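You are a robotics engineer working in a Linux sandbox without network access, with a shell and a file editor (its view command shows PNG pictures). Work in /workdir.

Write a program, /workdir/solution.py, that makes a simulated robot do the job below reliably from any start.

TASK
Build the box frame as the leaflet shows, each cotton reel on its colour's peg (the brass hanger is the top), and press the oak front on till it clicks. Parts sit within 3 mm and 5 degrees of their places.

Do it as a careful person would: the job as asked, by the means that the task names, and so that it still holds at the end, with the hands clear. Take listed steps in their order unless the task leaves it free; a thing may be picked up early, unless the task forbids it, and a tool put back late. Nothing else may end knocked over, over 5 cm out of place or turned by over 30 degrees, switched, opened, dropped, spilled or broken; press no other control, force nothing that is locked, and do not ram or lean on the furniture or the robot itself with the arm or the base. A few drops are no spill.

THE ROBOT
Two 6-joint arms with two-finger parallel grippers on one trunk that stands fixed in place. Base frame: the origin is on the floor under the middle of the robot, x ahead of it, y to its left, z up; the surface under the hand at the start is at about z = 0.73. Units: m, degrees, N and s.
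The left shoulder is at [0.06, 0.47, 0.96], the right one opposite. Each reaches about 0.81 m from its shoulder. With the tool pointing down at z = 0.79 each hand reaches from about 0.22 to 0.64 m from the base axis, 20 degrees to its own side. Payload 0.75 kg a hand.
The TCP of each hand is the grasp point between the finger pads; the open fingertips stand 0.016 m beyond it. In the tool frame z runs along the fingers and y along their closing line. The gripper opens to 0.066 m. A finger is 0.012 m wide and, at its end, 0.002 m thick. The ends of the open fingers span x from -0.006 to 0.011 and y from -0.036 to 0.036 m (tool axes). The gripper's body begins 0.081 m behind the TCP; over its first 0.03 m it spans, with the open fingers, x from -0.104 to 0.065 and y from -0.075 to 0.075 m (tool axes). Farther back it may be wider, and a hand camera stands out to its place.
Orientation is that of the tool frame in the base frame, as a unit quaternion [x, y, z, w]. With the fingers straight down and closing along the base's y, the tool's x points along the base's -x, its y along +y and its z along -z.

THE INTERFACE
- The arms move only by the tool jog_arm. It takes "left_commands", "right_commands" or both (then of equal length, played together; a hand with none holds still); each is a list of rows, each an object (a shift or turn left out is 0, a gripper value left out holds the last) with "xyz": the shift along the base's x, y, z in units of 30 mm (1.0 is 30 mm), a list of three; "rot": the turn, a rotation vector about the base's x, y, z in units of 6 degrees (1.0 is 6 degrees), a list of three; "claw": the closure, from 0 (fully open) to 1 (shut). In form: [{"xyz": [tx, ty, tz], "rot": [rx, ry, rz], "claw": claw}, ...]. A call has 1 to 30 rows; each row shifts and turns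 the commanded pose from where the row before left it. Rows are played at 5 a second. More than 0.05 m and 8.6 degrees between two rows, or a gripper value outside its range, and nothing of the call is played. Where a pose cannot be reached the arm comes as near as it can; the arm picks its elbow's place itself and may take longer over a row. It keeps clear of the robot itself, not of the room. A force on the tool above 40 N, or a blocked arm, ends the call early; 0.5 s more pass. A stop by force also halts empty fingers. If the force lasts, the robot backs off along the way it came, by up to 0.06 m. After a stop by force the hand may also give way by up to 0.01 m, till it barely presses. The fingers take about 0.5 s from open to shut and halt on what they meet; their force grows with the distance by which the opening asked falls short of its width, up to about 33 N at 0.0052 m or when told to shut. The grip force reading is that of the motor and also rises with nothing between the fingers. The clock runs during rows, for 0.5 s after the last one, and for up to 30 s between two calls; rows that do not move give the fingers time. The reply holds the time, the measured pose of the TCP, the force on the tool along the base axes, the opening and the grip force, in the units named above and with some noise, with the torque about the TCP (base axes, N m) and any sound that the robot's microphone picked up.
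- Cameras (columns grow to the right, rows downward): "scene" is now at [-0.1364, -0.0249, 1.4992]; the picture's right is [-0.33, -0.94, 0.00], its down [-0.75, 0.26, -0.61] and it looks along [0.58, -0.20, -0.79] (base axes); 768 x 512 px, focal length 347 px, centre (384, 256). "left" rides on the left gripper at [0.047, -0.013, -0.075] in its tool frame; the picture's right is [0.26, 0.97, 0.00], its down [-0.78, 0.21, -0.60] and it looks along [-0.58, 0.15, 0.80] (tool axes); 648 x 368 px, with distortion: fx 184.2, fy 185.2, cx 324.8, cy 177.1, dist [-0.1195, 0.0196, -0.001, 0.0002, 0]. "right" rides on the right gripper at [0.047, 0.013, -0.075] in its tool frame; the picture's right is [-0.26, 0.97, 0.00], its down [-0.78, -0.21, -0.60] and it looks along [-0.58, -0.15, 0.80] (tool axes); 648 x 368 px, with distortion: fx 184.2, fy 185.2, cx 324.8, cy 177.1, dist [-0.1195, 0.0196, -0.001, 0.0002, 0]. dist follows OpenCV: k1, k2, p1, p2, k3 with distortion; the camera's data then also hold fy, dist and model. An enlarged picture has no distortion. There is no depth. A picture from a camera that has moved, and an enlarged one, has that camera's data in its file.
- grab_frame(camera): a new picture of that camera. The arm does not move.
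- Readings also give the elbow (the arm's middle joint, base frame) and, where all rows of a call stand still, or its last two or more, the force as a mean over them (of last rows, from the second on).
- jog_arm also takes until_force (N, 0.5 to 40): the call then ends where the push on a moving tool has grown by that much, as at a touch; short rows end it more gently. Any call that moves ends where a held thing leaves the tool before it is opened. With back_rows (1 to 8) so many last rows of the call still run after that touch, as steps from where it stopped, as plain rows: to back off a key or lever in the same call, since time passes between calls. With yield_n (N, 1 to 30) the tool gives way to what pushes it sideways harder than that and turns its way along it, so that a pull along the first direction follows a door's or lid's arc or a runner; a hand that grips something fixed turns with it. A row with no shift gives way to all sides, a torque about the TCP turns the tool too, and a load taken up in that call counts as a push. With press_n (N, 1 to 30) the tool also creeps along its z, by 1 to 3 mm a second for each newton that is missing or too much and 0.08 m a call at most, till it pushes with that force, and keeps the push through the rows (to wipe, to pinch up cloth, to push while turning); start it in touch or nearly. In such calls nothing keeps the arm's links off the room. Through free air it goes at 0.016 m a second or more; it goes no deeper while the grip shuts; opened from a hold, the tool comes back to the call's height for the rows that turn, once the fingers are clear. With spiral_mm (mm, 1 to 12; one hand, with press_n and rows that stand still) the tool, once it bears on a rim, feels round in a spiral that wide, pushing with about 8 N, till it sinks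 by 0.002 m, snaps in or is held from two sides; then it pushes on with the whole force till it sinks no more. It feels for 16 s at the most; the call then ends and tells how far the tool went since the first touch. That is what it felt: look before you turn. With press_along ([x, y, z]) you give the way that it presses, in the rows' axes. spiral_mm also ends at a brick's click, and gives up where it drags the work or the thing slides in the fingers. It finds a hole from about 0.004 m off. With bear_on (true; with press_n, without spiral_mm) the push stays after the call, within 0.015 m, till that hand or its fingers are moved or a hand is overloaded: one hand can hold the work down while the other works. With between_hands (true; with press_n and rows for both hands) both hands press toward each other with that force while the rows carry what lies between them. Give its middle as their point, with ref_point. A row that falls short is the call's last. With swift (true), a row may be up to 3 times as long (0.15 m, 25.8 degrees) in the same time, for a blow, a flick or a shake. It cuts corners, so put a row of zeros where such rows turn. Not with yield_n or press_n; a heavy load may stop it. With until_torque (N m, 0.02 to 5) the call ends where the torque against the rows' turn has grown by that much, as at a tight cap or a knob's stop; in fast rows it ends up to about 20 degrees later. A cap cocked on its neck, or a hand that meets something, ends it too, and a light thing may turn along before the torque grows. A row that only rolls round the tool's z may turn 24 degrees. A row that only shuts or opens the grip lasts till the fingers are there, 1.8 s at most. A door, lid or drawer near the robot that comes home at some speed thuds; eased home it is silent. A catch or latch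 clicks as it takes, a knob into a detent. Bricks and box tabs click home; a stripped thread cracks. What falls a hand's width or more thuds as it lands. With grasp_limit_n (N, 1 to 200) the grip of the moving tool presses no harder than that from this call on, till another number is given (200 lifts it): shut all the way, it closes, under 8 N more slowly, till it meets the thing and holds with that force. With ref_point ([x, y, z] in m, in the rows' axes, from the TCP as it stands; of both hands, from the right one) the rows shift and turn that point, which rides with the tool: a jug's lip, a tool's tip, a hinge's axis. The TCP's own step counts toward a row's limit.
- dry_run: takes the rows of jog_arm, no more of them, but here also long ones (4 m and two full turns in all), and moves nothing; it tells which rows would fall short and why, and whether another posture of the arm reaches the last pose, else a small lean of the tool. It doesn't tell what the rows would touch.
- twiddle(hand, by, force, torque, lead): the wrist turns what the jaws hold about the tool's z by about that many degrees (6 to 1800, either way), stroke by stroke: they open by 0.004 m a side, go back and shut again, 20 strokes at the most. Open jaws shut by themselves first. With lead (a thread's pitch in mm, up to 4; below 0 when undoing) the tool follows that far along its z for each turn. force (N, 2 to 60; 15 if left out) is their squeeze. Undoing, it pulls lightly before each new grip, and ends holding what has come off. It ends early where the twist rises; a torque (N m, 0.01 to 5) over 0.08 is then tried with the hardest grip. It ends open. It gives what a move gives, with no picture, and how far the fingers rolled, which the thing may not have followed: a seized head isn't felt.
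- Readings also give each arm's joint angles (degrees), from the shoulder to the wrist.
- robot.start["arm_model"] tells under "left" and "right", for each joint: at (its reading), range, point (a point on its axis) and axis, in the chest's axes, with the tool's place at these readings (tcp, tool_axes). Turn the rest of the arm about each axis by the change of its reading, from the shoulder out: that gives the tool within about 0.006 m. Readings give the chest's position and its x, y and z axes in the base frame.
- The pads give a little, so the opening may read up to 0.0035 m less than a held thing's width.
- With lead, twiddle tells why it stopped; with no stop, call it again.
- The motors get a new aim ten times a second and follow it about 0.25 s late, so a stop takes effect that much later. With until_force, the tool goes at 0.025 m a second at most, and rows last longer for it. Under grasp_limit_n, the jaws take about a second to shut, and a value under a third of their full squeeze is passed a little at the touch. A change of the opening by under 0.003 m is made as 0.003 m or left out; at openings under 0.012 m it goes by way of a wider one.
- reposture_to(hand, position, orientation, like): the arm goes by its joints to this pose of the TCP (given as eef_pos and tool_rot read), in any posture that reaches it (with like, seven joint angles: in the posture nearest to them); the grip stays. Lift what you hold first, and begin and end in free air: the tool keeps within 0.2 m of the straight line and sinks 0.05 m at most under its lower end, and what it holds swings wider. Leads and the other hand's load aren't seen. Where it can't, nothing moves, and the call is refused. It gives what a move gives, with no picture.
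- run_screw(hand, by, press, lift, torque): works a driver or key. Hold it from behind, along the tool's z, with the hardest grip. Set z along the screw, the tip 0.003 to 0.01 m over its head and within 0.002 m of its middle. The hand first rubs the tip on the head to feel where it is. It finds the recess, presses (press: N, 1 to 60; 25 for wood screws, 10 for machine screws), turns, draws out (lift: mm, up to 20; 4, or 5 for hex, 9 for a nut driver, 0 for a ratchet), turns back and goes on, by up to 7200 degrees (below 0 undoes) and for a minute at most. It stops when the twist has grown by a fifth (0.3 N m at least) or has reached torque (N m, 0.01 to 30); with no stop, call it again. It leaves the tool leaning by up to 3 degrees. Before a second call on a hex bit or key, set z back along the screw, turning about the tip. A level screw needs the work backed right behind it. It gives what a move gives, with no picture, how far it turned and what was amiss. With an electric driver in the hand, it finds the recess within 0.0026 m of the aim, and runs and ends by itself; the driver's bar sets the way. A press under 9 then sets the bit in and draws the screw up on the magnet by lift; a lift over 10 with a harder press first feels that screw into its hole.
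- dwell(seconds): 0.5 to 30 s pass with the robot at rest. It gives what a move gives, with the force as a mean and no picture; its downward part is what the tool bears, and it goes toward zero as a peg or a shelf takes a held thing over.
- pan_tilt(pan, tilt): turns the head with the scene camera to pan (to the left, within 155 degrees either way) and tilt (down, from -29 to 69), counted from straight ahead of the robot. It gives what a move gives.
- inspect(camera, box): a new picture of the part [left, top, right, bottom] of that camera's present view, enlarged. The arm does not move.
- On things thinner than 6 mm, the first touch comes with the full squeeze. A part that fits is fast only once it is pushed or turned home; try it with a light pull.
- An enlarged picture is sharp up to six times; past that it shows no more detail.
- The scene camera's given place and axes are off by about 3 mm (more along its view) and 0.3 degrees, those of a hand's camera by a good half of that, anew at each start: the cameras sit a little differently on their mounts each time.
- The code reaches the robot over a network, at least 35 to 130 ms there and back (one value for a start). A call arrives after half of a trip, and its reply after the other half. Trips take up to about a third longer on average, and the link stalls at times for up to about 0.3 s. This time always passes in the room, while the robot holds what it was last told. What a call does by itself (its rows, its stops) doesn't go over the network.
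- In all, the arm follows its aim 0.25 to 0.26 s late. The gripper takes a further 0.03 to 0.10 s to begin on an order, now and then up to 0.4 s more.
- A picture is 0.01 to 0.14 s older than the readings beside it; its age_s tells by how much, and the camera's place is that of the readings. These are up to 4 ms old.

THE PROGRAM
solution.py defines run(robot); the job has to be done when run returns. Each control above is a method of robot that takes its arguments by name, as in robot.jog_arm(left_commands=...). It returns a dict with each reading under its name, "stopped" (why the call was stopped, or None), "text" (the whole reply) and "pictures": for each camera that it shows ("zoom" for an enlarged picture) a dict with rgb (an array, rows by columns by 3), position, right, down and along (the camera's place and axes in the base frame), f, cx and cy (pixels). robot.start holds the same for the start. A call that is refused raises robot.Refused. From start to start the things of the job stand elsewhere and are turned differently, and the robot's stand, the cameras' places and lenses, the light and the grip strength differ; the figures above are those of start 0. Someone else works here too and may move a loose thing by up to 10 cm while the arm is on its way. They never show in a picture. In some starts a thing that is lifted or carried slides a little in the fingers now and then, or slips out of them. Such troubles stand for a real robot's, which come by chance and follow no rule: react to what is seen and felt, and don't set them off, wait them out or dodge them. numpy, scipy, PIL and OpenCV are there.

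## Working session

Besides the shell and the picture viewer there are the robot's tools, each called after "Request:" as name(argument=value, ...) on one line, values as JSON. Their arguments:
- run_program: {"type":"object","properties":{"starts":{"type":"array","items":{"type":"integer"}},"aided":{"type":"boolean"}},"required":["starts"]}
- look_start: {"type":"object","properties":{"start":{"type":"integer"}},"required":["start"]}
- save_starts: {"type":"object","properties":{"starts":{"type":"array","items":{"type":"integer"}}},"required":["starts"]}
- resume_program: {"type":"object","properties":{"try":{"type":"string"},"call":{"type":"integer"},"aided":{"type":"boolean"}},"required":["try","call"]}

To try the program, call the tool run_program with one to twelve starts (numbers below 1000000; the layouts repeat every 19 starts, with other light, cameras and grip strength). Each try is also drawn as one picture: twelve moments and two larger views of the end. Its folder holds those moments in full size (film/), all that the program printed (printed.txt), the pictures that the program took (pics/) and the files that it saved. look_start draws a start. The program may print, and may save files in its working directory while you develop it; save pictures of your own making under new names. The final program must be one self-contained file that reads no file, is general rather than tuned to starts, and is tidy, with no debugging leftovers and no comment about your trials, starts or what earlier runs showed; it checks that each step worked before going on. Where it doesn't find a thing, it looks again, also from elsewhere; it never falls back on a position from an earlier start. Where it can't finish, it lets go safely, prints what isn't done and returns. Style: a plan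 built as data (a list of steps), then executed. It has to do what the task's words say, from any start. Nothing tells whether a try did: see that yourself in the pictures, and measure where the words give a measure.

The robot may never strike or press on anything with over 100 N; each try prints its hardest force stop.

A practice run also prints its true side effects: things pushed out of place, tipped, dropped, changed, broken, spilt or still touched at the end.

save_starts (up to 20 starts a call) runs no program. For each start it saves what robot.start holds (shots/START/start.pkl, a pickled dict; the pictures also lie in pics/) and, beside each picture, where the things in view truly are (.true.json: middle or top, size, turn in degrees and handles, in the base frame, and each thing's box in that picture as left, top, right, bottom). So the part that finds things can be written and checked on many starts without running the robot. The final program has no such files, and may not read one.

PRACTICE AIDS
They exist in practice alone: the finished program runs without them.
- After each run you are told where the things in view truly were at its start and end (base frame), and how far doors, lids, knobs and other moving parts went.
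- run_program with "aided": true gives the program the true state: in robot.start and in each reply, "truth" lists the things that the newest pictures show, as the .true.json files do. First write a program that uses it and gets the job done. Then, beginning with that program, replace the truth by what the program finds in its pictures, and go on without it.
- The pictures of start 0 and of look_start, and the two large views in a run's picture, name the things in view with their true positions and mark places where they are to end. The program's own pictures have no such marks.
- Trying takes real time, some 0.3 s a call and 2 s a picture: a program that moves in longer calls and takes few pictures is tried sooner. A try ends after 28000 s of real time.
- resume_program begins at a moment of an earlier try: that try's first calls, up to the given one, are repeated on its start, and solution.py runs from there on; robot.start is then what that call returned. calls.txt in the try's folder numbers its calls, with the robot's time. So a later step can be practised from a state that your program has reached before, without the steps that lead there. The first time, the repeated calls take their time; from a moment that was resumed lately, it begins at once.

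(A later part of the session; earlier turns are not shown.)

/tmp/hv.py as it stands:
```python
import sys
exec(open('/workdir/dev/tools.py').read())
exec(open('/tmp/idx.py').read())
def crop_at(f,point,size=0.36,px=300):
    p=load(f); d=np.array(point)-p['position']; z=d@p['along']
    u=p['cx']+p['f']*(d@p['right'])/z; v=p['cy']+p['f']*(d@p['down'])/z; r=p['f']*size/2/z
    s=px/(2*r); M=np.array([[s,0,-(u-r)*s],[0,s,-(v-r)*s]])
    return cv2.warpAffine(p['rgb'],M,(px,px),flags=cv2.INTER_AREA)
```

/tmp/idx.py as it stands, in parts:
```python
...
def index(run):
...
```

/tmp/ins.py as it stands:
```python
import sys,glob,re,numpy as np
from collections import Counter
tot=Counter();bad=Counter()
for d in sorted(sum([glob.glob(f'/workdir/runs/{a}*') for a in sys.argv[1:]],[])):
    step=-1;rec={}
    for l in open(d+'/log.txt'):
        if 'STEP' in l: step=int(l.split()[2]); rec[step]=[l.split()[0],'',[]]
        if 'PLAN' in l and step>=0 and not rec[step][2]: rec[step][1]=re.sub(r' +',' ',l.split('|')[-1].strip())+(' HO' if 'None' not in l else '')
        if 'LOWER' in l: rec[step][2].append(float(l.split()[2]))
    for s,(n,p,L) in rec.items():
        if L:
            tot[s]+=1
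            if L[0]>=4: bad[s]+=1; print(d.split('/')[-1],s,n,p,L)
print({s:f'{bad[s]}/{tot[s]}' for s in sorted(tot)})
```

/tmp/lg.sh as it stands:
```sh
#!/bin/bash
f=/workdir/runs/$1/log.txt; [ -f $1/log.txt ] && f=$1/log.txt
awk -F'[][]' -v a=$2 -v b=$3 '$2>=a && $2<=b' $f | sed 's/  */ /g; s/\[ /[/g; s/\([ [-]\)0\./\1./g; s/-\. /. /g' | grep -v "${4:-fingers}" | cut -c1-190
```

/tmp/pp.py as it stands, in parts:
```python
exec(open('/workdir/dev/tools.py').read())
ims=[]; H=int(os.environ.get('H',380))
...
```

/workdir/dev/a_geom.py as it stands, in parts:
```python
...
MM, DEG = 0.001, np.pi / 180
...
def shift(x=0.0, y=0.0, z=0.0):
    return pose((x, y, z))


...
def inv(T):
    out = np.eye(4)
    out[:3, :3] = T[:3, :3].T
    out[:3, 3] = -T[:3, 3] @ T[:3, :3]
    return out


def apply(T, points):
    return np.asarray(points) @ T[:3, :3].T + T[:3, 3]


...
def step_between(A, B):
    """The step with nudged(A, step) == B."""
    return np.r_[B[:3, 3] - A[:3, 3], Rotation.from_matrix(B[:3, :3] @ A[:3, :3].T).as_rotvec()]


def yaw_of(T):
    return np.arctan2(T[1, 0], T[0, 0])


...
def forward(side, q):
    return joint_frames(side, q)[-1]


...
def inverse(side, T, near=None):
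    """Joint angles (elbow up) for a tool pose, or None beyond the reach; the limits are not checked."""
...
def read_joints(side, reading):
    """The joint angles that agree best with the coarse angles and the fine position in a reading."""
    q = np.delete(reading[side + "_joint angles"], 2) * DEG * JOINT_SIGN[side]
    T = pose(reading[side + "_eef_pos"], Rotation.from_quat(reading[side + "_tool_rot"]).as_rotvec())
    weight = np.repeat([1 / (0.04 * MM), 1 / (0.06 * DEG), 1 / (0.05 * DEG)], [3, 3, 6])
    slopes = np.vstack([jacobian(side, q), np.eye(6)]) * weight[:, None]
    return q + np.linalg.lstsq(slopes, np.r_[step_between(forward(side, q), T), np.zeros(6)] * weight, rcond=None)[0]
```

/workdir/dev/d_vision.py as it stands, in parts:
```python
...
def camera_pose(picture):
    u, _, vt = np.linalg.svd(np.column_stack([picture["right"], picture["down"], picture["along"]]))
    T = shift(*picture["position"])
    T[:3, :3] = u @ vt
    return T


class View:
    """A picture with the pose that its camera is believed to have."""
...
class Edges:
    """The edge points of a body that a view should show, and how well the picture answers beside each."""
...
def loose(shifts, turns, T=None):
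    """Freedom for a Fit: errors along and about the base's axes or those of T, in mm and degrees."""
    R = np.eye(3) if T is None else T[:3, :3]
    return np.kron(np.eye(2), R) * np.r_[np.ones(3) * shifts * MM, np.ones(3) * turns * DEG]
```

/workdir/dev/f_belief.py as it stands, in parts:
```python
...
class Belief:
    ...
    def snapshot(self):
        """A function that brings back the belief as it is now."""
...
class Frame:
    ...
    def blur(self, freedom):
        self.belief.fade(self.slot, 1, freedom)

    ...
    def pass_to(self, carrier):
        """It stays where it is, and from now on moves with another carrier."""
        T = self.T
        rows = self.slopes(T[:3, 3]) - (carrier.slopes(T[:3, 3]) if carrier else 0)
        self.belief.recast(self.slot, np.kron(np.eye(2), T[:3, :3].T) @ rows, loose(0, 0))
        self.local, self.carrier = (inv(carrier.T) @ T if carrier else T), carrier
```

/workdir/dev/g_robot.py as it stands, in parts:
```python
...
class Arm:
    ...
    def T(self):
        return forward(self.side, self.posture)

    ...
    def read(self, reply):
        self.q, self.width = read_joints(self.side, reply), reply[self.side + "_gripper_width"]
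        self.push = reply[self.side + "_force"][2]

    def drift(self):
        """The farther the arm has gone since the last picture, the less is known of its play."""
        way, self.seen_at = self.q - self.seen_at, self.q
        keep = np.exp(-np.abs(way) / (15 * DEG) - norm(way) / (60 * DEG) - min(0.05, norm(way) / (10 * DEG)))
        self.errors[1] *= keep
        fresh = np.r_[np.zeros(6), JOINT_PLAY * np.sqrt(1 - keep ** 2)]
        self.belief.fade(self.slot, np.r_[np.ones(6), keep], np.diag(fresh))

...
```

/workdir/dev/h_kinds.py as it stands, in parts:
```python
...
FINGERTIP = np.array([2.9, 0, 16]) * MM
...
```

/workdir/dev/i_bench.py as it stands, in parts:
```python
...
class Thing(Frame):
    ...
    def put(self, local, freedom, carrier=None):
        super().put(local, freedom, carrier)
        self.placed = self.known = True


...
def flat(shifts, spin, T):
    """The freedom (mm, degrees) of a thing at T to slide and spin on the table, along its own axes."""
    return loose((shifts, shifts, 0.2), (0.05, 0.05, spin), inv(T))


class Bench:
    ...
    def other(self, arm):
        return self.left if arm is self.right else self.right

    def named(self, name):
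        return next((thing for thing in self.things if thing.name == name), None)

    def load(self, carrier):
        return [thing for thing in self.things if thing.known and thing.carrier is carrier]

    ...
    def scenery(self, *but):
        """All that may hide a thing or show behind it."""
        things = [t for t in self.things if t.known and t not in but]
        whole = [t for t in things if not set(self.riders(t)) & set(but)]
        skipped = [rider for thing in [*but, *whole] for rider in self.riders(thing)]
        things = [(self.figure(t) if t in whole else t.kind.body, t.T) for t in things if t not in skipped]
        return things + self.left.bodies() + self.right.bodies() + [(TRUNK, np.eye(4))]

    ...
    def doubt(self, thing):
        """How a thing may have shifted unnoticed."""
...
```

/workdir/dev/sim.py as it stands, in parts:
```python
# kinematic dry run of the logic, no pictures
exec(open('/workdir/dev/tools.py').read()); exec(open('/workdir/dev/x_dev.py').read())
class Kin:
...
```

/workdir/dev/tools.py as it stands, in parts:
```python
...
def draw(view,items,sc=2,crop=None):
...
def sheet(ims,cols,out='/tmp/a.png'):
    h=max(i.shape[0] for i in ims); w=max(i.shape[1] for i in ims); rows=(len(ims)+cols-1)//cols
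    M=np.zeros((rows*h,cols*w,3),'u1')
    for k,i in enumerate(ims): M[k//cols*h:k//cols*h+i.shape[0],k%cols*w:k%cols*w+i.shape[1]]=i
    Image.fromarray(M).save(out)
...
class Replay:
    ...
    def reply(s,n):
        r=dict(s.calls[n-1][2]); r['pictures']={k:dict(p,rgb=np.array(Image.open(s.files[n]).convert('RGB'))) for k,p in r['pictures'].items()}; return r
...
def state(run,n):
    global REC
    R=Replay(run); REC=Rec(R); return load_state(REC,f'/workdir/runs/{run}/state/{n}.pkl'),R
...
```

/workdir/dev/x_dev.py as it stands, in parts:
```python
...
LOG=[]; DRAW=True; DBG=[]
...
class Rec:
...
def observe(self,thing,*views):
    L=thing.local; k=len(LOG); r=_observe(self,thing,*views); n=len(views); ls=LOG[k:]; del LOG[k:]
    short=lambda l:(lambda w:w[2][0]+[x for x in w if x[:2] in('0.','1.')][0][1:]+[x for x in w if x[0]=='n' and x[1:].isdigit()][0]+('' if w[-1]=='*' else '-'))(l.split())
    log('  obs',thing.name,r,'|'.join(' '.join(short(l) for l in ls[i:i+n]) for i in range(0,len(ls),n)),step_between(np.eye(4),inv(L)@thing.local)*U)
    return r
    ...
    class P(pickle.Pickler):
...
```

```bash
cd /workdir && cp /tmp/sol_039.py solution.py; python /tmp/ins.py 040; grep -n "STEP\|PLAN\|LOWER" runs/040_start126/log.txt | sed 's/  */ /g' | cut -d: -f2- | tail -32 | cut -c1-200; cat dev/d_vision.py
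```

```text
040_start126 15 [418] left c0.1 tip[-15. 0. 3.] lean-10 cam180 [9.0, 0.3]
{2: '0/1', 3: '0/1', 4: '0/1', 5: '0/1', 6: '0/1', 7: '0/1', 8: '0/1', 9: '0/1', 10: '0/1', 12: '0/1', 13: '0/1', 14: '0/1', 15: '1/1', 16: '0/1', 17: '0/1', 18: '0/1', 19: '0/1'}
[272] PLAN white reel right c0.0 tip[-0.7 -0.2 -3. ] lean8 cam-165 | None | right c0.0 tip[-0.7 -0.2 -3. ] lean8 cam-165
[300] LOWER 0.9 [ 0.6 0.3 0.9 0.1 -0.2 -0.1] [-0.9, -0.9, 11.9]
[305] STEP 11 pull_in back
[319] STEP 12 fit top lining
[319] PLAN top lining left c0.3 tip[-60. 0. 3.] lean20 cam-0 | (array([330., -90., 950.]), -100) | right c0.1 tip[15. 0. 3.] lean20 cam180
[358] LOWER -1.0 [-0.6 -0.3 -1. -0. 0.1 0. ] [8.5, 4.8, 7.0]
[363] STEP 13 fit bottom lining
[363] PLAN bottom lining left c0.0 tip[-15. 0. 3.] lean-10 cam180 | None | left c0.2 tip[-15. 0. 3.] lean-10 cam180
[385] LOWER -0.3 [ 1.3 0.1 -0.3 0.1 -0.1 0.1] [-2.5, 2.0, 6.0]
[390] STEP 14 fit left lining
[390] PLAN left lining left c2.3 tip[-45. 0. 9.] lean-30 cam180 | None | left c0.8 tip[-45. 0. 9.] lean-30 cam180
[413] LOWER -0.2 [-0.6 0.4 -0.2 -0.1 0.1 -0. ] [-6.1, 4.9, 6.0]
[418] STEP 15 fit right lining
[418] PLAN right lining left c0.0 tip[-15. 0. 3.] lean-10 cam180 | None | left c0.1 tip[-15. 0. 3.] lean-10 cam180
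[445] LOWER 9.0 [ 2. -0.7 9. -0.4 -0.5 0. ] [5.7, -11.5, 15.1]
[461] LOWER 0.3 [-0. 0.5 0.3 -0. -0.1 -0. ] [-2.5, 4.4, 6.1]
[466] STEP 16 fit upper long divider
[466] PLAN upper long divider left c0.0 tip[75. 0. -2.] lean-10 cam180 | (array([330., 90., 950.]), 20) | right c0.9 tip[-60. 0. -2.] lean20 cam-0
[506] LOWER -0.5 [-0.7 0.3 -0.5 0.2 -0.1 0.1] [0.8, 3.7, 5.4]
[511] STEP 17 fit lower long divider
[511] PLAN lower long divider left c1.5 tip[-45. 0. 4.] lean-20 cam180 | None | left c1.5 tip[-45. 0. 4.] lean-20 cam180
[537] LOWER 0.2 [ 0.9 -0.1 0.2 -0.5 -0.1 0. ] [-0.4, 0.9, 7.5]
[542] STEP 18 fit left short divider
[542] PLAN left short divider left c0.7 tip[-60. 0. -2.] lean-10 cam180 | None | left c1.3 tip[-60. 0. -2.] lean-10 cam180
[569] LOWER -0.2 [ 0.9 0.6 -0.2 -0.2 0.2 -0. ] [3.4, -4.9, 4.9]
[574] STEP 19 fit right short divider
[574] PLAN right short divider left c0.1 tip[-45. 0. 4.] lean-10 cam180 | None | left c0.1 tip[-45. 0. 4.] lean-10 cam180
[598] LOWER -0.5 [-0. -0.1 -0.5 -0.4 0.1 -0. ] [0.3, -0.2, 6.3]
[603] STEP 20 line_up oak front
[663] STEP 21 draw_on oak front
[753] STEP 22 press oak front
[773] STEP 23 check oak front


# ---------------------------------------------------------------- pictures, and fitting bodies to their edges

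def camera_pose(picture):
    u, _, vt = np.linalg.svd(np.column_stack([picture["right"], picture["down"], picture["along"]]))
    T = shift(*picture["position"])
    T[:3, :3] = u @ vt
    return T


class View:
    """A picture with the pose that its camera is believed to have."""

    def __init__(self, picture, camera):
        self.camera, self.T = camera, camera.T
        self.rgb = cv2.GaussianBlur(np.asarray(picture["rgb"], np.float32), (0, 0), 0.6)
        self.size = np.array(self.rgb.shape[1::-1])
        self.focal = np.array([picture["f"], picture.get("fy", picture["f"])])
        self.centre = np.array([picture["cx"], picture["cy"]]) - 0.5
        self.lens = np.array(picture.get("dist", np.zeros(5)), float)

    @property
    def eye(self):
        return self.T[:3, 3]

    def distort(self, xy):
        k1, k2, p1, p2, k3 = self.lens
        x, y = xy[..., 0], xy[..., 1]
        r = x * x + y * y
        return np.stack([x * k + 2 * p1 * x * y + p2 * (r + 2 * x * x),
                         y * k + p1 * (r + 2 * y * y) + 2 * p2 * x * y], -1)

    def project(self, points):
        p = apply(inv(self.T), points)
        return self.distort(p[..., :2] / np.maximum(p[..., 2:], 1e-3)) * self.focal + self.centre

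    def rays(self, pixels):
        seen = xy = (np.asarray(pixels) - self.centre) / self.focal
        for _ in range(25 if self.lens.any() else 0):
            xy = xy + 0.8 * (seen - self.distort(xy))
        return unit(np.concatenate([xy, np.ones_like(xy[..., :1])], -1)) @ self.T[:3, :3].T

    def on_plane(self, pixels, z):
        rays = self.rays(pixels)
        return self.eye + rays * (z - self.eye[2]) / rays[..., 2:]

    def shows(self, pixels, margin=3):
        return ((pixels > margin) & (pixels < self.size - 1 - margin)).all(-1)

    def sample(self, pixels):
        return cv2.remap(self.rgb, np.float32(np.clip(pixels, -9, 9999)), None, cv2.INTER_CUBIC,
                         borderMode=cv2.BORDER_REPLICATE)


# Brightness counts for less than hue, since shadows change it.
WEIGH_COLOUR = np.array([[1 / 3, 1 / 3, 1 / 3], [1.1, 0, -1.1], [0.9, -1.8, 0.9]]).T


class Edges:
    """The edge points of a body that a view should show, and how well the picture answers beside each."""
    PITCH = 0.5

    def __init__(self, view, body, T, others, reach, most=900):
        points, R = apply(T, body.points), T[:3, :3]
        facing = np.einsum("nkj,nj->nk", body.normals, unit(view.eye - points) @ R) > 0.0
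        sharp = (body.normals[:, 0] * body.normals[:, 1]).sum(1) < 0.85
        ids = np.flatnonzero(facing.any(1) & (sharp | ~facing.all(1)) & view.shows(view.project(points), 4))
        ids = ids[::1 + len(ids) // (4 * most)]
        points = points[ids]
        at = view.project(points)
        along = view.project(points + 1e-5 * body.tangents[ids] @ R.T) - at
        span = norm(along) * 1e5 * body.lengths[ids]
        across = unit(along)[:, ::-1] * [1, -1]
        beside = [view.rays(at + offset * across) for offset in (0.3, -0.3, 1.5, -1.5, 6, -6)]
        depth, colour, owner = cast(view.eye, np.vstack([unit(points - view.eye), *beside]), [(body, T), *others])
        depth, owner, colour = depth.reshape(7, -1), owner.reshape(7, -1), (colour @ WEIGH_COLOUR).reshape(7, -1, 3)
        distance = norm(points - view.eye)
        close, wide, widest = colour[1::2] - colour[2::2]
        hidden = (depth[0] < distance - 0.3 * MM) | ((owner > 0) & (depth < distance - 2 * MM))[:5].any(0)
        inner, strength, outer = ((step * wide).sum(1) for step in (close, wide, widest))
        keep = np.flatnonzero(~hidden & (norm(close) > 0.2) & (norm(wide) > 0.2) & (span > 0.7)
                              & (inner > 0.45 * strength) & (outer < 1.7 * strength) & (outer > -0.3 * strength))
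        keep = keep[np.unique(np.linspace(0, len(keep) - 1, min(most, len(keep))).astype(int))]
        self.ids, self.points, self.at, self.across = ids[keep], points[keep], at[keep], across[keep]
        self.contrast = wide[keep]
        self.weight = np.clip(span[keep] / 4, 0, 1) * np.clip(norm(self.contrast) / 0.6, 0, 1)
        self.reach, self.view = reach, view
        moves = np.stack([((view.project(self.points + 1e-5 * e) - self.at) * self.across).sum(1) * 1e5
                          for e in np.eye(3)], 1)
        self.slopes = np.hstack([moves, np.cross(self.points - T[:3, 3], moves)])
        self.answer = self.read_profiles() if len(keep) else np.zeros((0, 4 * reach + 1))

    def read_profiles(self):
        """The change of colour across each edge, as a share of the expected one, at offsets within reach."""
        offsets = np.arange(-self.reach - 1, self.reach + 1.01, self.PITCH)
        line = self.at[:, None] + offsets[:, None] * self.across[:, None]
        beside = (self.across[:, ::-1] * [-1, 1])[:, None]
        rgb = sum(self.view.sample(line + k * beside) for k in (-1, 0, 1)) / 3
        change = (rgb[:, 4:] - rgb[:, :-4]) / (gaussian_filter1d(rgb, 12, axis=1)[:, 2:-2] + 6) @ WEIGH_COLOUR
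        ahead = np.einsum("nsc,nc->ns", change, unit(self.contrast))
        aside = np.sqrt(np.maximum((change ** 2).sum(2) - ahead ** 2, 0))
        return (ahead - 0.3 * aside) / (0.6 * np.clip(norm(self.contrast), 0.3, 1.5))[:, None]

    def nearest(self, window):
        """For each point the offset of the best edge near it, and how strong that is (0: none)."""
        r = self.answer
        offsets = (np.arange(1, r.shape[1] - 1) * self.PITCH) - self.reach
        peak = (r[:, 1:-1] >= r[:, :-2]) & (r[:, 1:-1] > r[:, 2:]) & (r[:, 1:-1] > 0.2) & (np.abs(offsets) <= window)
        merit = np.where(peak, np.minimum(r[:, 1:-1], 1.2) * np.exp(-(offsets / window) ** 2), 0)
        rows, k = np.arange(len(r)), merit.argmax(1)
        a, b, c = r[rows, k], r[rows, k + 1], r[rows, k + 2]
        fine = np.clip(0.5 * (a - c) / np.minimum(a - 2 * b + c, -1e-6), -0.5, 0.5)
        return offsets[k] + fine * self.PITCH, np.where(merit[rows, k] > 0, np.clip(b / 0.6, 0, 1), 0)

    def search(self, freedom, rng):
        """The likeliest step, in units of the columns of freedom, by a narrowing random search."""
        pick = rng.permutation(len(self.at))[:300]
        slopes, weight, answer = self.slopes[pick] @ freedom, self.weight[pick], np.clip(self.answer[pick], 0, 0.7)
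        answer[:, [0, -1]] = 0
        count = freedom.shape[1]
        stiffness = slopes.T @ slopes / len(pick)
        steps = np.vstack([np.zeros(count), rng.normal(size=(900, count))])
        for blur in np.geomspace(max(self.reach / 7, 1), 0.7, 6):
            soft = gaussian_filter1d(maximum_filter1d(answer, 1 + 2 * int(blur), axis=1), blur / self.PITCH, axis=1)
            jitter = np.linalg.cholesky(np.linalg.inv(stiffness / (0.7 * blur) ** 2 + 5 * np.eye(count)))
            for _ in range(2):
                k = np.clip(np.rint((steps @ slopes.T + self.reach) / self.PITCH), 0, soft.shape[1] - 1).astype(int)
                merit = soft[np.arange(len(pick)), k] @ weight / weight.sum() - 0.003 * (steps ** 2).sum(1)
                best = steps[np.argsort(-merit)[:25]]
                steps = np.vstack([best, np.repeat(best, 12, 0) + rng.normal(size=(300, count)) @ jitter.T])
        return best[0]


SLACK, FAIR_MATCH = 0.45 * MM, 0.42


class Fit:
    """A body's pose in a view, sought near a guess. The columns of freedom are the guess's likely errors."""

    def __init__(self, view, body, guess, freedom, others=()):
        self.T, self.spread = guess, freedom @ freedom.T
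        self.match = self.count = self.expected = 0.0
        rng = np.random.default_rng(0)
        step = np.zeros(freedom.shape[1])
        edges = Edges(view, body, guess, others, 4, 300)
        if len(edges.at) < 8:
            return
        reach = int(np.clip(2.5 * np.percentile(norm(edges.slopes @ freedom), 80), 4, 70))
        for share in (1, 0.3) if reach > 15 else (1,):
            edges = Edges(view, body, self.T, others, max(4, int(reach * share)), 300)
            if len(edges.at) < 8:
                return
            step += share * edges.search(share * freedom, rng)
            self.T = nudged(guess, freedom @ step)
        slack = np.clip(SLACK * np.median(norm(edges.slopes[:, :3])), 1.2, 2.5)
        for window in (2.5 * slack, 1.7 * slack):
            self.edges = edges = Edges(view, body, self.T, others, int(window + 2))
            if len(edges.at) < 8:
                return
            offset, strength = edges.nearest(window)
            slopes, more = edges.slopes @ freedom, np.zeros_like(step)
            for scale in window * np.array([0.5, 0.35, 0.25, 0.2, 0.2]):
                weight = edges.weight * strength / (1 + ((offset - slopes @ more) / scale) ** 2)
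                stiffness = slopes.T @ (slopes * weight[:, None]) + np.eye(len(step))
                more = np.linalg.solve(stiffness, slopes.T @ (weight * offset) - step)
            step += more
            self.T = nudged(guess, freedom @ step)
        self.miss = offset - slopes @ more
        self.good = (strength > 0) & (np.abs(self.miss) < slack)
        self.count, self.expected = edges.weight @ self.good, edges.weight.sum()
        bearings = np.arange(12) * 15 * DEG
        facing = edges.weight[:, None] * (edges.across @ [np.cos(bearings), np.sin(bearings)]) ** 4
        overall = self.count / self.expected
        self.match = (overall + ((self.good @ facing + 6 * overall) / (facing.sum(0) + 6)).min()) / 2
        self.spread = freedom @ np.linalg.inv(stiffness) @ freedom.T

    def passes(self, least=FAIR_MATCH):
        return self.match > least and self.count > 12


def loose(shifts, turns, T=None):
    """Freedom for a Fit: errors along and about the base's axes or those of T, in mm and degrees."""
    R = np.eye(3) if T is None else T[:3, :3]
    return np.kron(np.eye(2), R) * np.r_[np.ones(3) * shifts * MM, np.ones(3) * turns * DEG]
```

```bash
cd /workdir && cat > /tmp/r126.py <<'E'
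exec(open('/tmp/hv.py').read())
exec(open('/workdir/dev/x_dev.py').read()); DRAW=False
w,R=state('040_start126',511); b=w.bench
out,calls=index('039_start126'); P={n:f for n,t,k,f,p in out}
mount={a:inv(forward(a.side,read_joints(a.side,R.start)))@camera_pose(R.start['pictures'][a.side]) for a in b.arms}
def views(n,arm):
    vs=[]
    for k,cam in enumerate((b.head,b.other(arm).camera,arm.camera)):
        p=load(P[n+k])
        if k: a=cam.carrier; a.q=inverse(a.side,camera_pose(p)@inv(mount[a]))
        vs.append((p,cam))
    for a in b.arms: a.drift()
    return [View(p,c) for p,c in vs]
arm=b.left; t=b.named('lower long divider'); seat=w.seats[t]
arm.width=.004
vs=views(551,arm)
b.back.blur(flat(6,2,b.back.T)); print(b.observe(b.back,*vs))
t.put(inv(arm.T)@b.back.T@shift(z=.037)@seat,loose(3,2),arm)
ims=[]
for n in (551,551,565,577,590):
    vs=views(n,arm); t.blur(b.doubt(t)); b.back.blur(flat(1,.4,b.back.T))
    r=b.observe(b.back,*vs),b.observe(t,*vs)
    print(n,r,LOG[-1][:120]); print('   rel',step_between(seat,inv(b.back.T)@t.T)*U,'tip',apply(inv(t.local),FINGERTIP)*1e3,'back',b.back.T[:2,3]*1e3,yaw_of(b.back.T)/DEG)
    for name in ('left lining','right lining','upper long divider'):
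        u=b.belief.snapshot(); x=b.named(name); s=x.local; x.pass_to(None); x.blur(loose(1,2)); r=b.observe(x,*vs); print('     ',name,r,step_between(s,inv(b.back.T)@x.T)*U,LOG[-1][20:70]); u()
    for v in vs[1:]:
        v.T=v.camera.T; ims.append(draw(v,[Edges(v,t.kind.body,t.T,b.scenery(t),3)],1))
sheet(ims[2:6],2)
E
python /tmp/r126.py
```

```text
True
551 (True, True) [0]   obs lower long divider True s.85n23 r.59n111 l.30n19-|s.85n23 r.59n111 l.29n18-|r.95n161 s.50n9- l.43n32-|l.55n33 
   rel [ 0.9 -1.1 36.1  1.5  0.1 -0.7] tip [43.2  0.1  3.8] back [414.7 -80.3] -172.42992048401692
      left lining True [ 0.2 -0.3  0.2  0.4  0.4 -0.2] g True s.00n0- r.97n36 l.00n0- [-0.3 -0.2  0.2  0.
      right lining True [-0.2 -0.1  0.1 -0.2  0.5  0.1] ng True s.84n89 r.00n41 l.86n35 [-0.2  0.3  0.1  0
      upper long divider True [-0.4 -0.3 -0.2  0.3  0.   0.2]  divider True s.85n35 r.69n73 l.79n74|s.87n37 r.70
551 (True, True) [0]   obs lower long divider True s.76n10- r.93n154 l.33n21-|s.79n11- r.93n154 l.34n21-|r.93n154 s.35n6- l.34n21-|l.28n1
   rel [ 0.8 -2.  35.5 -0.8 -0.4  0.1] tip [43.3  0.4  4. ] back [414.7 -80.3] -172.43632031465404
      left lining True [ 0.2 -0.3  0.2  0.4  0.4 -0.2] g True s.00n0- r.97n37 l.00n0- [-0.3 -0.2  0.2  0.
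      right lining True [-0.4 -0.   0.2  0.   1.1 -0. ] ng True s.83n90 r.00n60 l.86n36 [-0.1  0.4  0.2  1
      upper long divider True [-0.4 -0.3 -0.1  0.3  0.   0.2]  divider True s.85n36 r.68n73 l.79n74|s.87n37 r.69
565 (True, True) [0]   obs lower long divider True s.00n13 r.81n138 l.58n38-|s.00n26 r.85n146 l.57n38-|r.84n141 s.25n4- l.56n38|l.68n39 s
   rel [ 1.1  1.2 35.5  7.7 -0.1 -0.7] tip [42.7  0.2  3.4] back [414.6 -80.4] -172.47668549494435
      left lining True [ 0.3 -0.3  0.2  0.5  0.7 -0.3] g True s.00n10- r.98n34 l.00n0- [-0.3 -0.3  0.2  0
      right lining True [-0.4 -0.5  0.1 -0.   1.1 -0. ] ng True s.84n90 r.00n65 l.83n36 [-0.5  0.4  0.1  1
      upper long divider True [-0.  -0.3  0.   0.1  0.2  0.1]  divider True s.76n42 r.73n93 l.84n77|s.79n39 r.68
577 (True, True) [0]   obs lower long divider True s.59n6- r.86n147 l.34n21-|s.59n6- r.86n147 l.33n20-|r.86n147 s.47n6- l.33n20-|l.75n38 
   rel [ 1.5 -0.  35.3  1.9  1.9  0.7] tip [43.3  0.7  4.3] back [414.7 -80.4] -172.4340944583887
      left lining True [ 0.1 -0.1  0.   0.2  0.3 -0.1] g True s.00n0- r.98n36 l.00n0- [-0.1 -0.1  0.   0.
      right lining True [-0.5 -0.4  0.   0.   1.2  0.1] ng True s.83n89 r.00n64 l.75n38 [-0.5  0.5 -0.   1
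      upper long divider True [-0.1 -0.2 -0.3 -0.1  0.   0. ]  divider True s.94n35 r.73n81 l.74n39|s.94n34 r.73
590 (True, True) [0]   obs lower long divider True s.97n43 r.55n85- l.45n29-|s.96n16 r.85n132 l.77n47|r.85n133 s.49n10- l.88n119|l.72n40 
   rel [-0.3 -0.7 39.6  2.4  4.2  0.5] tip [43.4  0.   2.8] back [414.7 -80.5] -172.4107292424275
      left lining True [ 0.   0.1 -0.1  0.1  0.2 -0.1] g True s.00n0- r.98n38 l.00n0- [ 0.1 -0.  -0.1  0.
      right lining False [-0.  0.  0.  0.  0.  0.] ng False s.16n16- r.24n15- l.15n10-|s.25n38- r.17n
      upper long divider True [-0.5  1.7 -0.7  0.2 -0.   1.2]  divider True s.76n37 r.80n80 l.78n42|s.71n38 r.80
```

View /tmp/a.png

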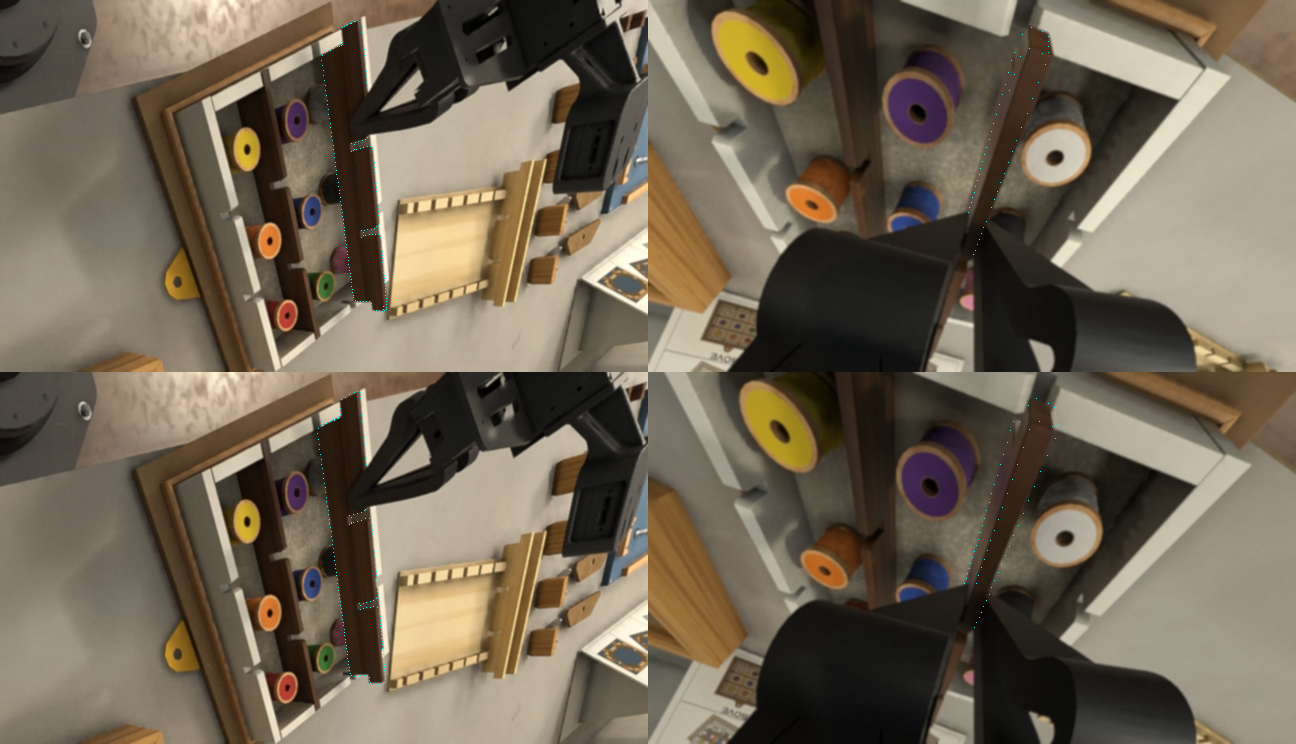

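```bash
cd /workdir && /tmp/lg.sh 040_start126 511 542 XX; /tmp/lg.sh 040_start126 425 462 XX
```

```text
[511] obs back True s.91n313 l.71n248 r.83n221 [. -.2 -.1 . . . ]
[511] obs upper long divider True s.57n15 l.93n81 r.49n35-|s.57n15 l.94n83 r.50n34-|l.94n83 s.57n15- r.56n39-|r.56n36 s.60n18 l.93n82 [-.5 .3 -.6 -.1 .1 .1]
[511] MISFIT confirm upper long divider .7 [-.4 .3 . -.1 .1 .1]
[511] STEP 17 fit lower long divider
[511] PLAN lower long divider left c1.5 tip[-45. . 4.] lean-20 cam180 | None | left c1.5 tip[-45. . 4.] lean-20 cam180
[515] obs rack True s.86n404 [. . . . . -.]
[516] fit left fingers .80 n94 [. . . . . .] *
[516] obs rack True l.65n325|l.65n326 [-.1 .1 . . . . ]
[516] obs lower long divider True l.53n61|l.52n60 [.2 -.2 . .2 . . ]
[517] settled [-.9 -.6 .9 -.4 -.1 -.1]
[518] fit left fingers .75 n96 [. . . . . .] *
[518] obs rack True l.57n299|l.58n303 [-.1 . . . . . ]
[518] obs lower long divider True l.53n67|l.53n68 [-.1 . . .1 . . ]
[518] settled [-.8 -.5 .9 -.6 -.1 -.2]
[521] grip left .0 .0038
[526] obs back True s.88n293 r.77n320 l.74n234|s.88n294 r.75n312 l.74n235|r.77n342 s.88n298 l.74n235|l.74n235 s.88n295 r.74n309 [.1 .1 .1 . . . ]
[526] obs lower long divider True s.55n10- r.94n154 l.38n24-|s.63n10- r.94n154 l.37n23-|r.94n154 s.31n6- l.37n23-|l.81n40 s.55n10- r.94n154 [.6 1.1 .2 2.4 -.2 .5]
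[527] settled [-1.3 -.1 -2. .2 -.1 -.2]
[530] obs back True s.91n296 r.80n329 l.74n223 [. . .1 . . . ]
[530] obs lower long divider True s.51n7- r.93n155 l.37n23-|s.59n8- r.93n154 l.34n21-|r.93n154 s.51n7- l.34n21-|l.47n24 s.54n9- r.92n155 [. .1 .1 .3 . . ]
[532] settled [. .2 -.3 -.2 .1 . ]
[537] LOWER .2 [.9 -.1 .2 -.5 -.1 . ] [-.4, .9, 7.5]
[538] grip left 15.8 .0159
[542] obs back True s.92n333 r.77n375 l.69n232|s.91n333 r.77n377 l.69n232|r.77n378 s.92n334 l.69n232|l.69n232 s.91n334 r.77n374 [-.1 .1 .1 . . -.1]
[542] obs lower long divider True s.41n18- r.57n69 l.60n69|s.41n18- r.82n69 l.51n41-|r.82n69 s.40n12- l.51n41-|l.90n244 s.49n22- r.50n47- [.2 .4 .3 1.9 .5 . ]
[542] MISFIT confirm lower long divider 1.6 [.2 .4 .3 1.9 .5 . ]
[542] STEP 18 fit left short divider
[542] PLAN left short divider left c0.7 tip[-60. . -2.] lean-10 cam180 | None | left c1.3 tip[-60. . -2.] lean-10 cam180
[427] grip left .0 .0068
[432] obs back True s.89n260 r.84n486 l.53n137-|s.89n260 r.84n485 l.54n160-|r.84n485 s.89n261 l.54n137-|l.58n151 s.89n260 r.83n484 [. . . . . -.]
[432] obs right lining True s.66n55 r.70n60 l.91n63|s.73n56 r.70n61 l.91n64|r.79n70 s.72n56 l.91n64|l.91n61 s.65n55 r.77n69 [-.3 -.1 .8 -.2 -.6 . ]
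[434] settled [-.3 . .2 -.1 .2 .1]
[437] obs back True s.90n259 r.83n489 l.65n114|s.89n258 r.83n490 l.65n114|r.83n489 s.89n257 l.65n114|l.74n130 s.89n262 r.83n487 [. . . . . .]
[437] obs right lining True s.92n58 r.75n71 l.92n65 [.1 . . -.1 . . ]
[439] settled [-.6 -.2 1.4 .1 -.1 . ]
[445] LOWER 9.0 [2. -.7 9. -.4 -.5 . ] [5.7, -11.5, 15.1]
[447] settled [-1.1 -1.9 1. -.2 .2 . ]
[450] obs back True s.92n269 r.83n486 l.74n146 [-.1 .1 . -.1 . .1]
[450] obs right lining True s.83n55 r.84n73 l.95n66 [-.3 . . .2 .7 .1]
[455] settled [.6 .3 .1 -.2 . .3]
[461] LOWER .3 [. .5 .3 . -.1 . ] [-2.5, 4.4, 6.1]
[462] grip left 16.8 .0168
```

```bash
cd /workdir && cat /tmp/pp.py; python - <<'E'
exec(open('/workdir/dev/tools.py').read())
R=Replay('040_start126')
ims=[]
for n in (526,530):
    ims.append(np.array(Image.open(f'runs/040_start126/ov/{n:04d}.jpg'))); ims.append(R.reply(n)['pictures']['zoom']['rgb'])
sheet([cv2.resize(i[:,100:560],None,fx=1.8,fy=1.8,interpolation=cv2.INTER_CUBIC) for i in ims],2)
E
cat dev/b_solids.py; sed -n 75,110p dev/c_shapes.py
```

```text
exec(open('/workdir/dev/tools.py').read())
ims=[]; H=int(os.environ.get('H',380))
for a in sys.argv[1:]:
    if 'start' in a: R=Replay(a); continue
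    im=np.array(Image.open(R.files[int(a)]).convert('RGB')); ims.append(label(cv2.resize(im,(im.shape[1]*H//im.shape[0],H),interpolation=cv2.INTER_AREA),a))
C=int(os.environ.get('C',3)); sheet([np.hstack(ims[i:i+C]) for i in range(0,len(ims),C)],1)


# ---------------------------------------------------------------- bodies made of convex solids

COLOURS = {
    "table": (150, 142, 130), "wall": (88, 102, 108), "paper": (255, 250, 240), "robot": (52, 50, 48),
    "board": (120, 89, 57), "beech": (208, 158, 102), "felt": (176, 166, 142), "brass": (140, 106, 32),
    "paint": (230, 226, 212), "walnut": (100, 64, 44), "birch": (205, 168, 102), "oak": (185, 136, 70),
    "rack": (125, 105, 73), "hole": (55, 40, 25), "red": (178, 55, 46), "orange": (238, 135, 53),
    "yellow": (228, 198, 62), "green": (80, 146, 66), "blue": (63, 86, 160), "purple": (120, 71, 144),
    "pink": (246, 154, 182), "black": (68, 62, 56), "white": (245, 240, 232),
}
REEL_COLOURS = ("red", "orange", "yellow", "green", "blue", "purple", "pink", "black", "white")


class Solid:
    """The convex hull of some points, in one material."""

    def __init__(self, points, material):
        self.points, self.material, self.colour = np.array(points, float), material, np.log(COLOURS[material])
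        hull = ConvexHull(self.points)
        _, first, face = np.unique(np.round(hull.equations * [1e3, 1e3, 1e3, 1e4] + 0.123), axis=0,
                                   return_index=True, return_inverse=True)
        face = face.ravel()
        self.planes = hull.equations[first]
        self.edges = np.array([(*np.delete(corners, k), face[i], face[j]) for i, corners in enumerate(hull.simplices)
                               for k, j in enumerate(hull.neighbors[i]) if i < j and face[i] != face[j]])
        self.low, self.high = self.points.min(0), self.points.max(0)


class Body:
    """A rigid thing, with points along its edges to match against pictures."""

    def __init__(self, parts, spacing=3 * MM):
        self.parts, self.solids = parts, [Solid(*part) for part in parts]
        self.corners = np.vstack([s.points for s in self.solids])
        self.low, self.high = self.corners.min(0), self.corners.max(0)
        ends, shares, normals, lengths, first = [], [], [], [], 0
        for s in self.solids:
            for a, b, f, g in s.edges:
                length = norm(s.points[a] - s.points[b])
                count = max(1, round(length / spacing))
                shares += list((np.arange(count) + 0.5) / count)
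                ends += [(first + a, first + b)] * count
                normals += [s.planes[[f, g], :3]] * count
                lengths += [length / count] * count
            first += len(s.points)
        self.ends, self.shares = np.array(ends), np.array(shares)[:, None]
        self.normals, self.lengths = np.array(normals), np.array(lengths)
        a, b = self.corners[self.ends.T]
        self.points, self.tangents = a + self.shares * (b - a), unit(b - a)
        self.probes = np.vstack([self.corners, self.points])

    def gap(self, points, far):
        """How near the points come to the body (below 0: inside it); far if they keep at least that far off."""
        points = points[((points > self.low - far) & (points < self.high + far)).all(1)]
        if not len(points):
            return far
        return min(far, *((points @ s.planes[:, :3].T + s.planes[:, 3]).max(1).min() for s in self.solids))


def clearance(points, scene, far=0.03):
    """The least gap between some points and a list of (body, pose)."""
    low, high, least = points.min(0), points.max(0), far
    for body, T in scene:
        middle, half = apply(T, (body.low + body.high) / 2), np.abs(T[:3, :3]) @ (body.high - body.low) / 2 + far
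        if (middle - half < high).all() and (middle + half > low).all():
            least = min(least, body.gap((points - T[:3, 3]) @ T[:3, :3], far))
    return least


def meets_box(origin, slope, low, high):
    a, b = (low - origin) * slope, (high - origin) * slope
    return np.maximum(np.minimum(a, b).max(1), 0) <= np.maximum(a, b).min(1)


def cast(eye, rays, scene):
    """Follow rays into a list of (body, pose) on the table: distance, expected log colour, index (-1: table)."""
    depth = np.where(rays[:, 2] < -1e-6, (TABLE - 0.02 - eye[2]) / np.minimum(rays[:, 2], -1e-6), 1e3)
    colour = np.tile(np.log(COLOURS["table"]), (len(rays), 1))
    owner = np.full(len(rays), -1)
    for index, (body, T) in enumerate(scene):
        origin, ways = apply(inv(T), eye), rays @ T[:3, :3]
        slope = 1 / np.where(np.abs(ways) < 1e-12, 1e-12, ways)
        near = np.flatnonzero(meets_box(origin, slope, body.low, body.high))
        slope = slope[near]
        for solid in body.solids if len(near) else ():
            ids = near[meets_box(origin, slope, solid.low, solid.high)]
            if not len(ids):
                continue
            rate = ways[ids] @ solid.planes[:, :3].T
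            t = -(solid.planes[:, :3] @ origin + solid.planes[:, 3]) / np.where(rate == 0, 1e-12, rate)
            entries = np.where(rate < 0, t, -np.inf)
            entry = entries.max(1)
            hit = (entry > 0) & (entry < np.where(rate >= 0, t, np.inf).min(1)) & (entry < depth[ids])
            upward = solid.planes[entries[hit].argmax(1), :3] @ T[2, :3]
            ids = ids[hit]
            depth[ids], owner[ids] = entry[hit], index
            colour[ids] = solid.colour + 0.42 * (upward[:, None] - 1)
    return depth, colour, owner


def block(x0, x1, y0, y1, z0, z1):
    return list(itertools.product((x0, x1), (y0, y1), (z0, z1)))


def slabs(*layers):
    """The corners of centred rectangles, each given as (half x, half y, z)."""
    return [(i * x, j * y, z) for x, y, z in layers for i in (-1, 1) for j in (-1, 1)]


def lathe(rings, x=0.0, y=0.0, count=24):
    """The corners of circles about one upright axis, each given as (radius, z)."""
    grow = 1 + (np.pi / count) ** 2 / 3
    return [(x + grow * r * np.cos(a), y + grow * r * np.sin(a), z)
            for r, z in rings for a in np.arange(count) * 2 * np.pi / count]


def moulding(half_x, half_y, profile):
    """The four mitred sides of a rectangular frame; the profile is (outward from the half sizes, z)."""
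    return ([[(i * (half_x + d), j * (half_y + d), z) for d, z in profile for j in (-1, 1)] for i in (-1, 1)]
            + [[(i * (half_x + d), j * (half_y + d), z) for d, z in profile for i in (-1, 1)] for j in (-1, 1)])


def millimetres(parts):
    return [(np.array(points, float) * MM, material) for points, material in parts]
def moved(parts, T):
    return [(apply(T, points), material) for points, material in parts]


def finger_shape(width):
    """In the tool's frame, at this opening."""
    tip = [(x, y, 15.9) for x in (-2.06, 7.82) for y in (0, 1.76)]
    root = [(-21.8, 5.4, -40), (24, 5.4, -40), (-21.8, 26, -40), (19, 26, -40)]
    return millimetres([([(x, side * (width / MM / 2 + y), z) for x, y, z in tip + root], "robot") for side in (-1, 1)])


@lru_cache(None)
def hand_body(opening):
    """The hand at an opening in whole mm, with its two cameras."""
    knuckle = [(x, y, z) for x, z in ((21, -33), (31, -48), (27, -66), (-20, -33), (-27, -66)) for y in (5, 30)]
    knuckles = [[(x, side * (opening / 2 + y), z) for x, y, z in knuckle] for side in (-1, 1)]
    blocks = [block(-30, 32, -78, 78, -115, -66), block(30, 65, -32, 32, -115, -78),
              block(-104, -30, -26, 26, -145, -82), block(-45, 45, -45, 45, -230, -115)]
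    return Body(finger_shape(opening * MM) + millimetres([(points, "robot") for points in knuckles + blocks]), 8 * MM)


def blocks_body(material, *sizes, spacing=10 * MM):
    return Body(millimetres([(block(*size), material) for size in sizes]), spacing)


LINK = blocks_body("robot", (-35, 35, -40, 40, -25, 310), spacing=30 * MM)
TABLE_TOP = blocks_body("table", (-500, 2000, -2000, 2000, 600, 730), spacing=9)
TRUNK = blocks_body("robot", (-400, 167, -600, 600, 700, 835), (-40, 135, -560, -380, 835, 1000),
                    (-40, 135, 380, 560, 835, 1000), spacing=9)
WALL = blocks_body("wall", (-300, 1000, -300, 0, 0, 900))
```

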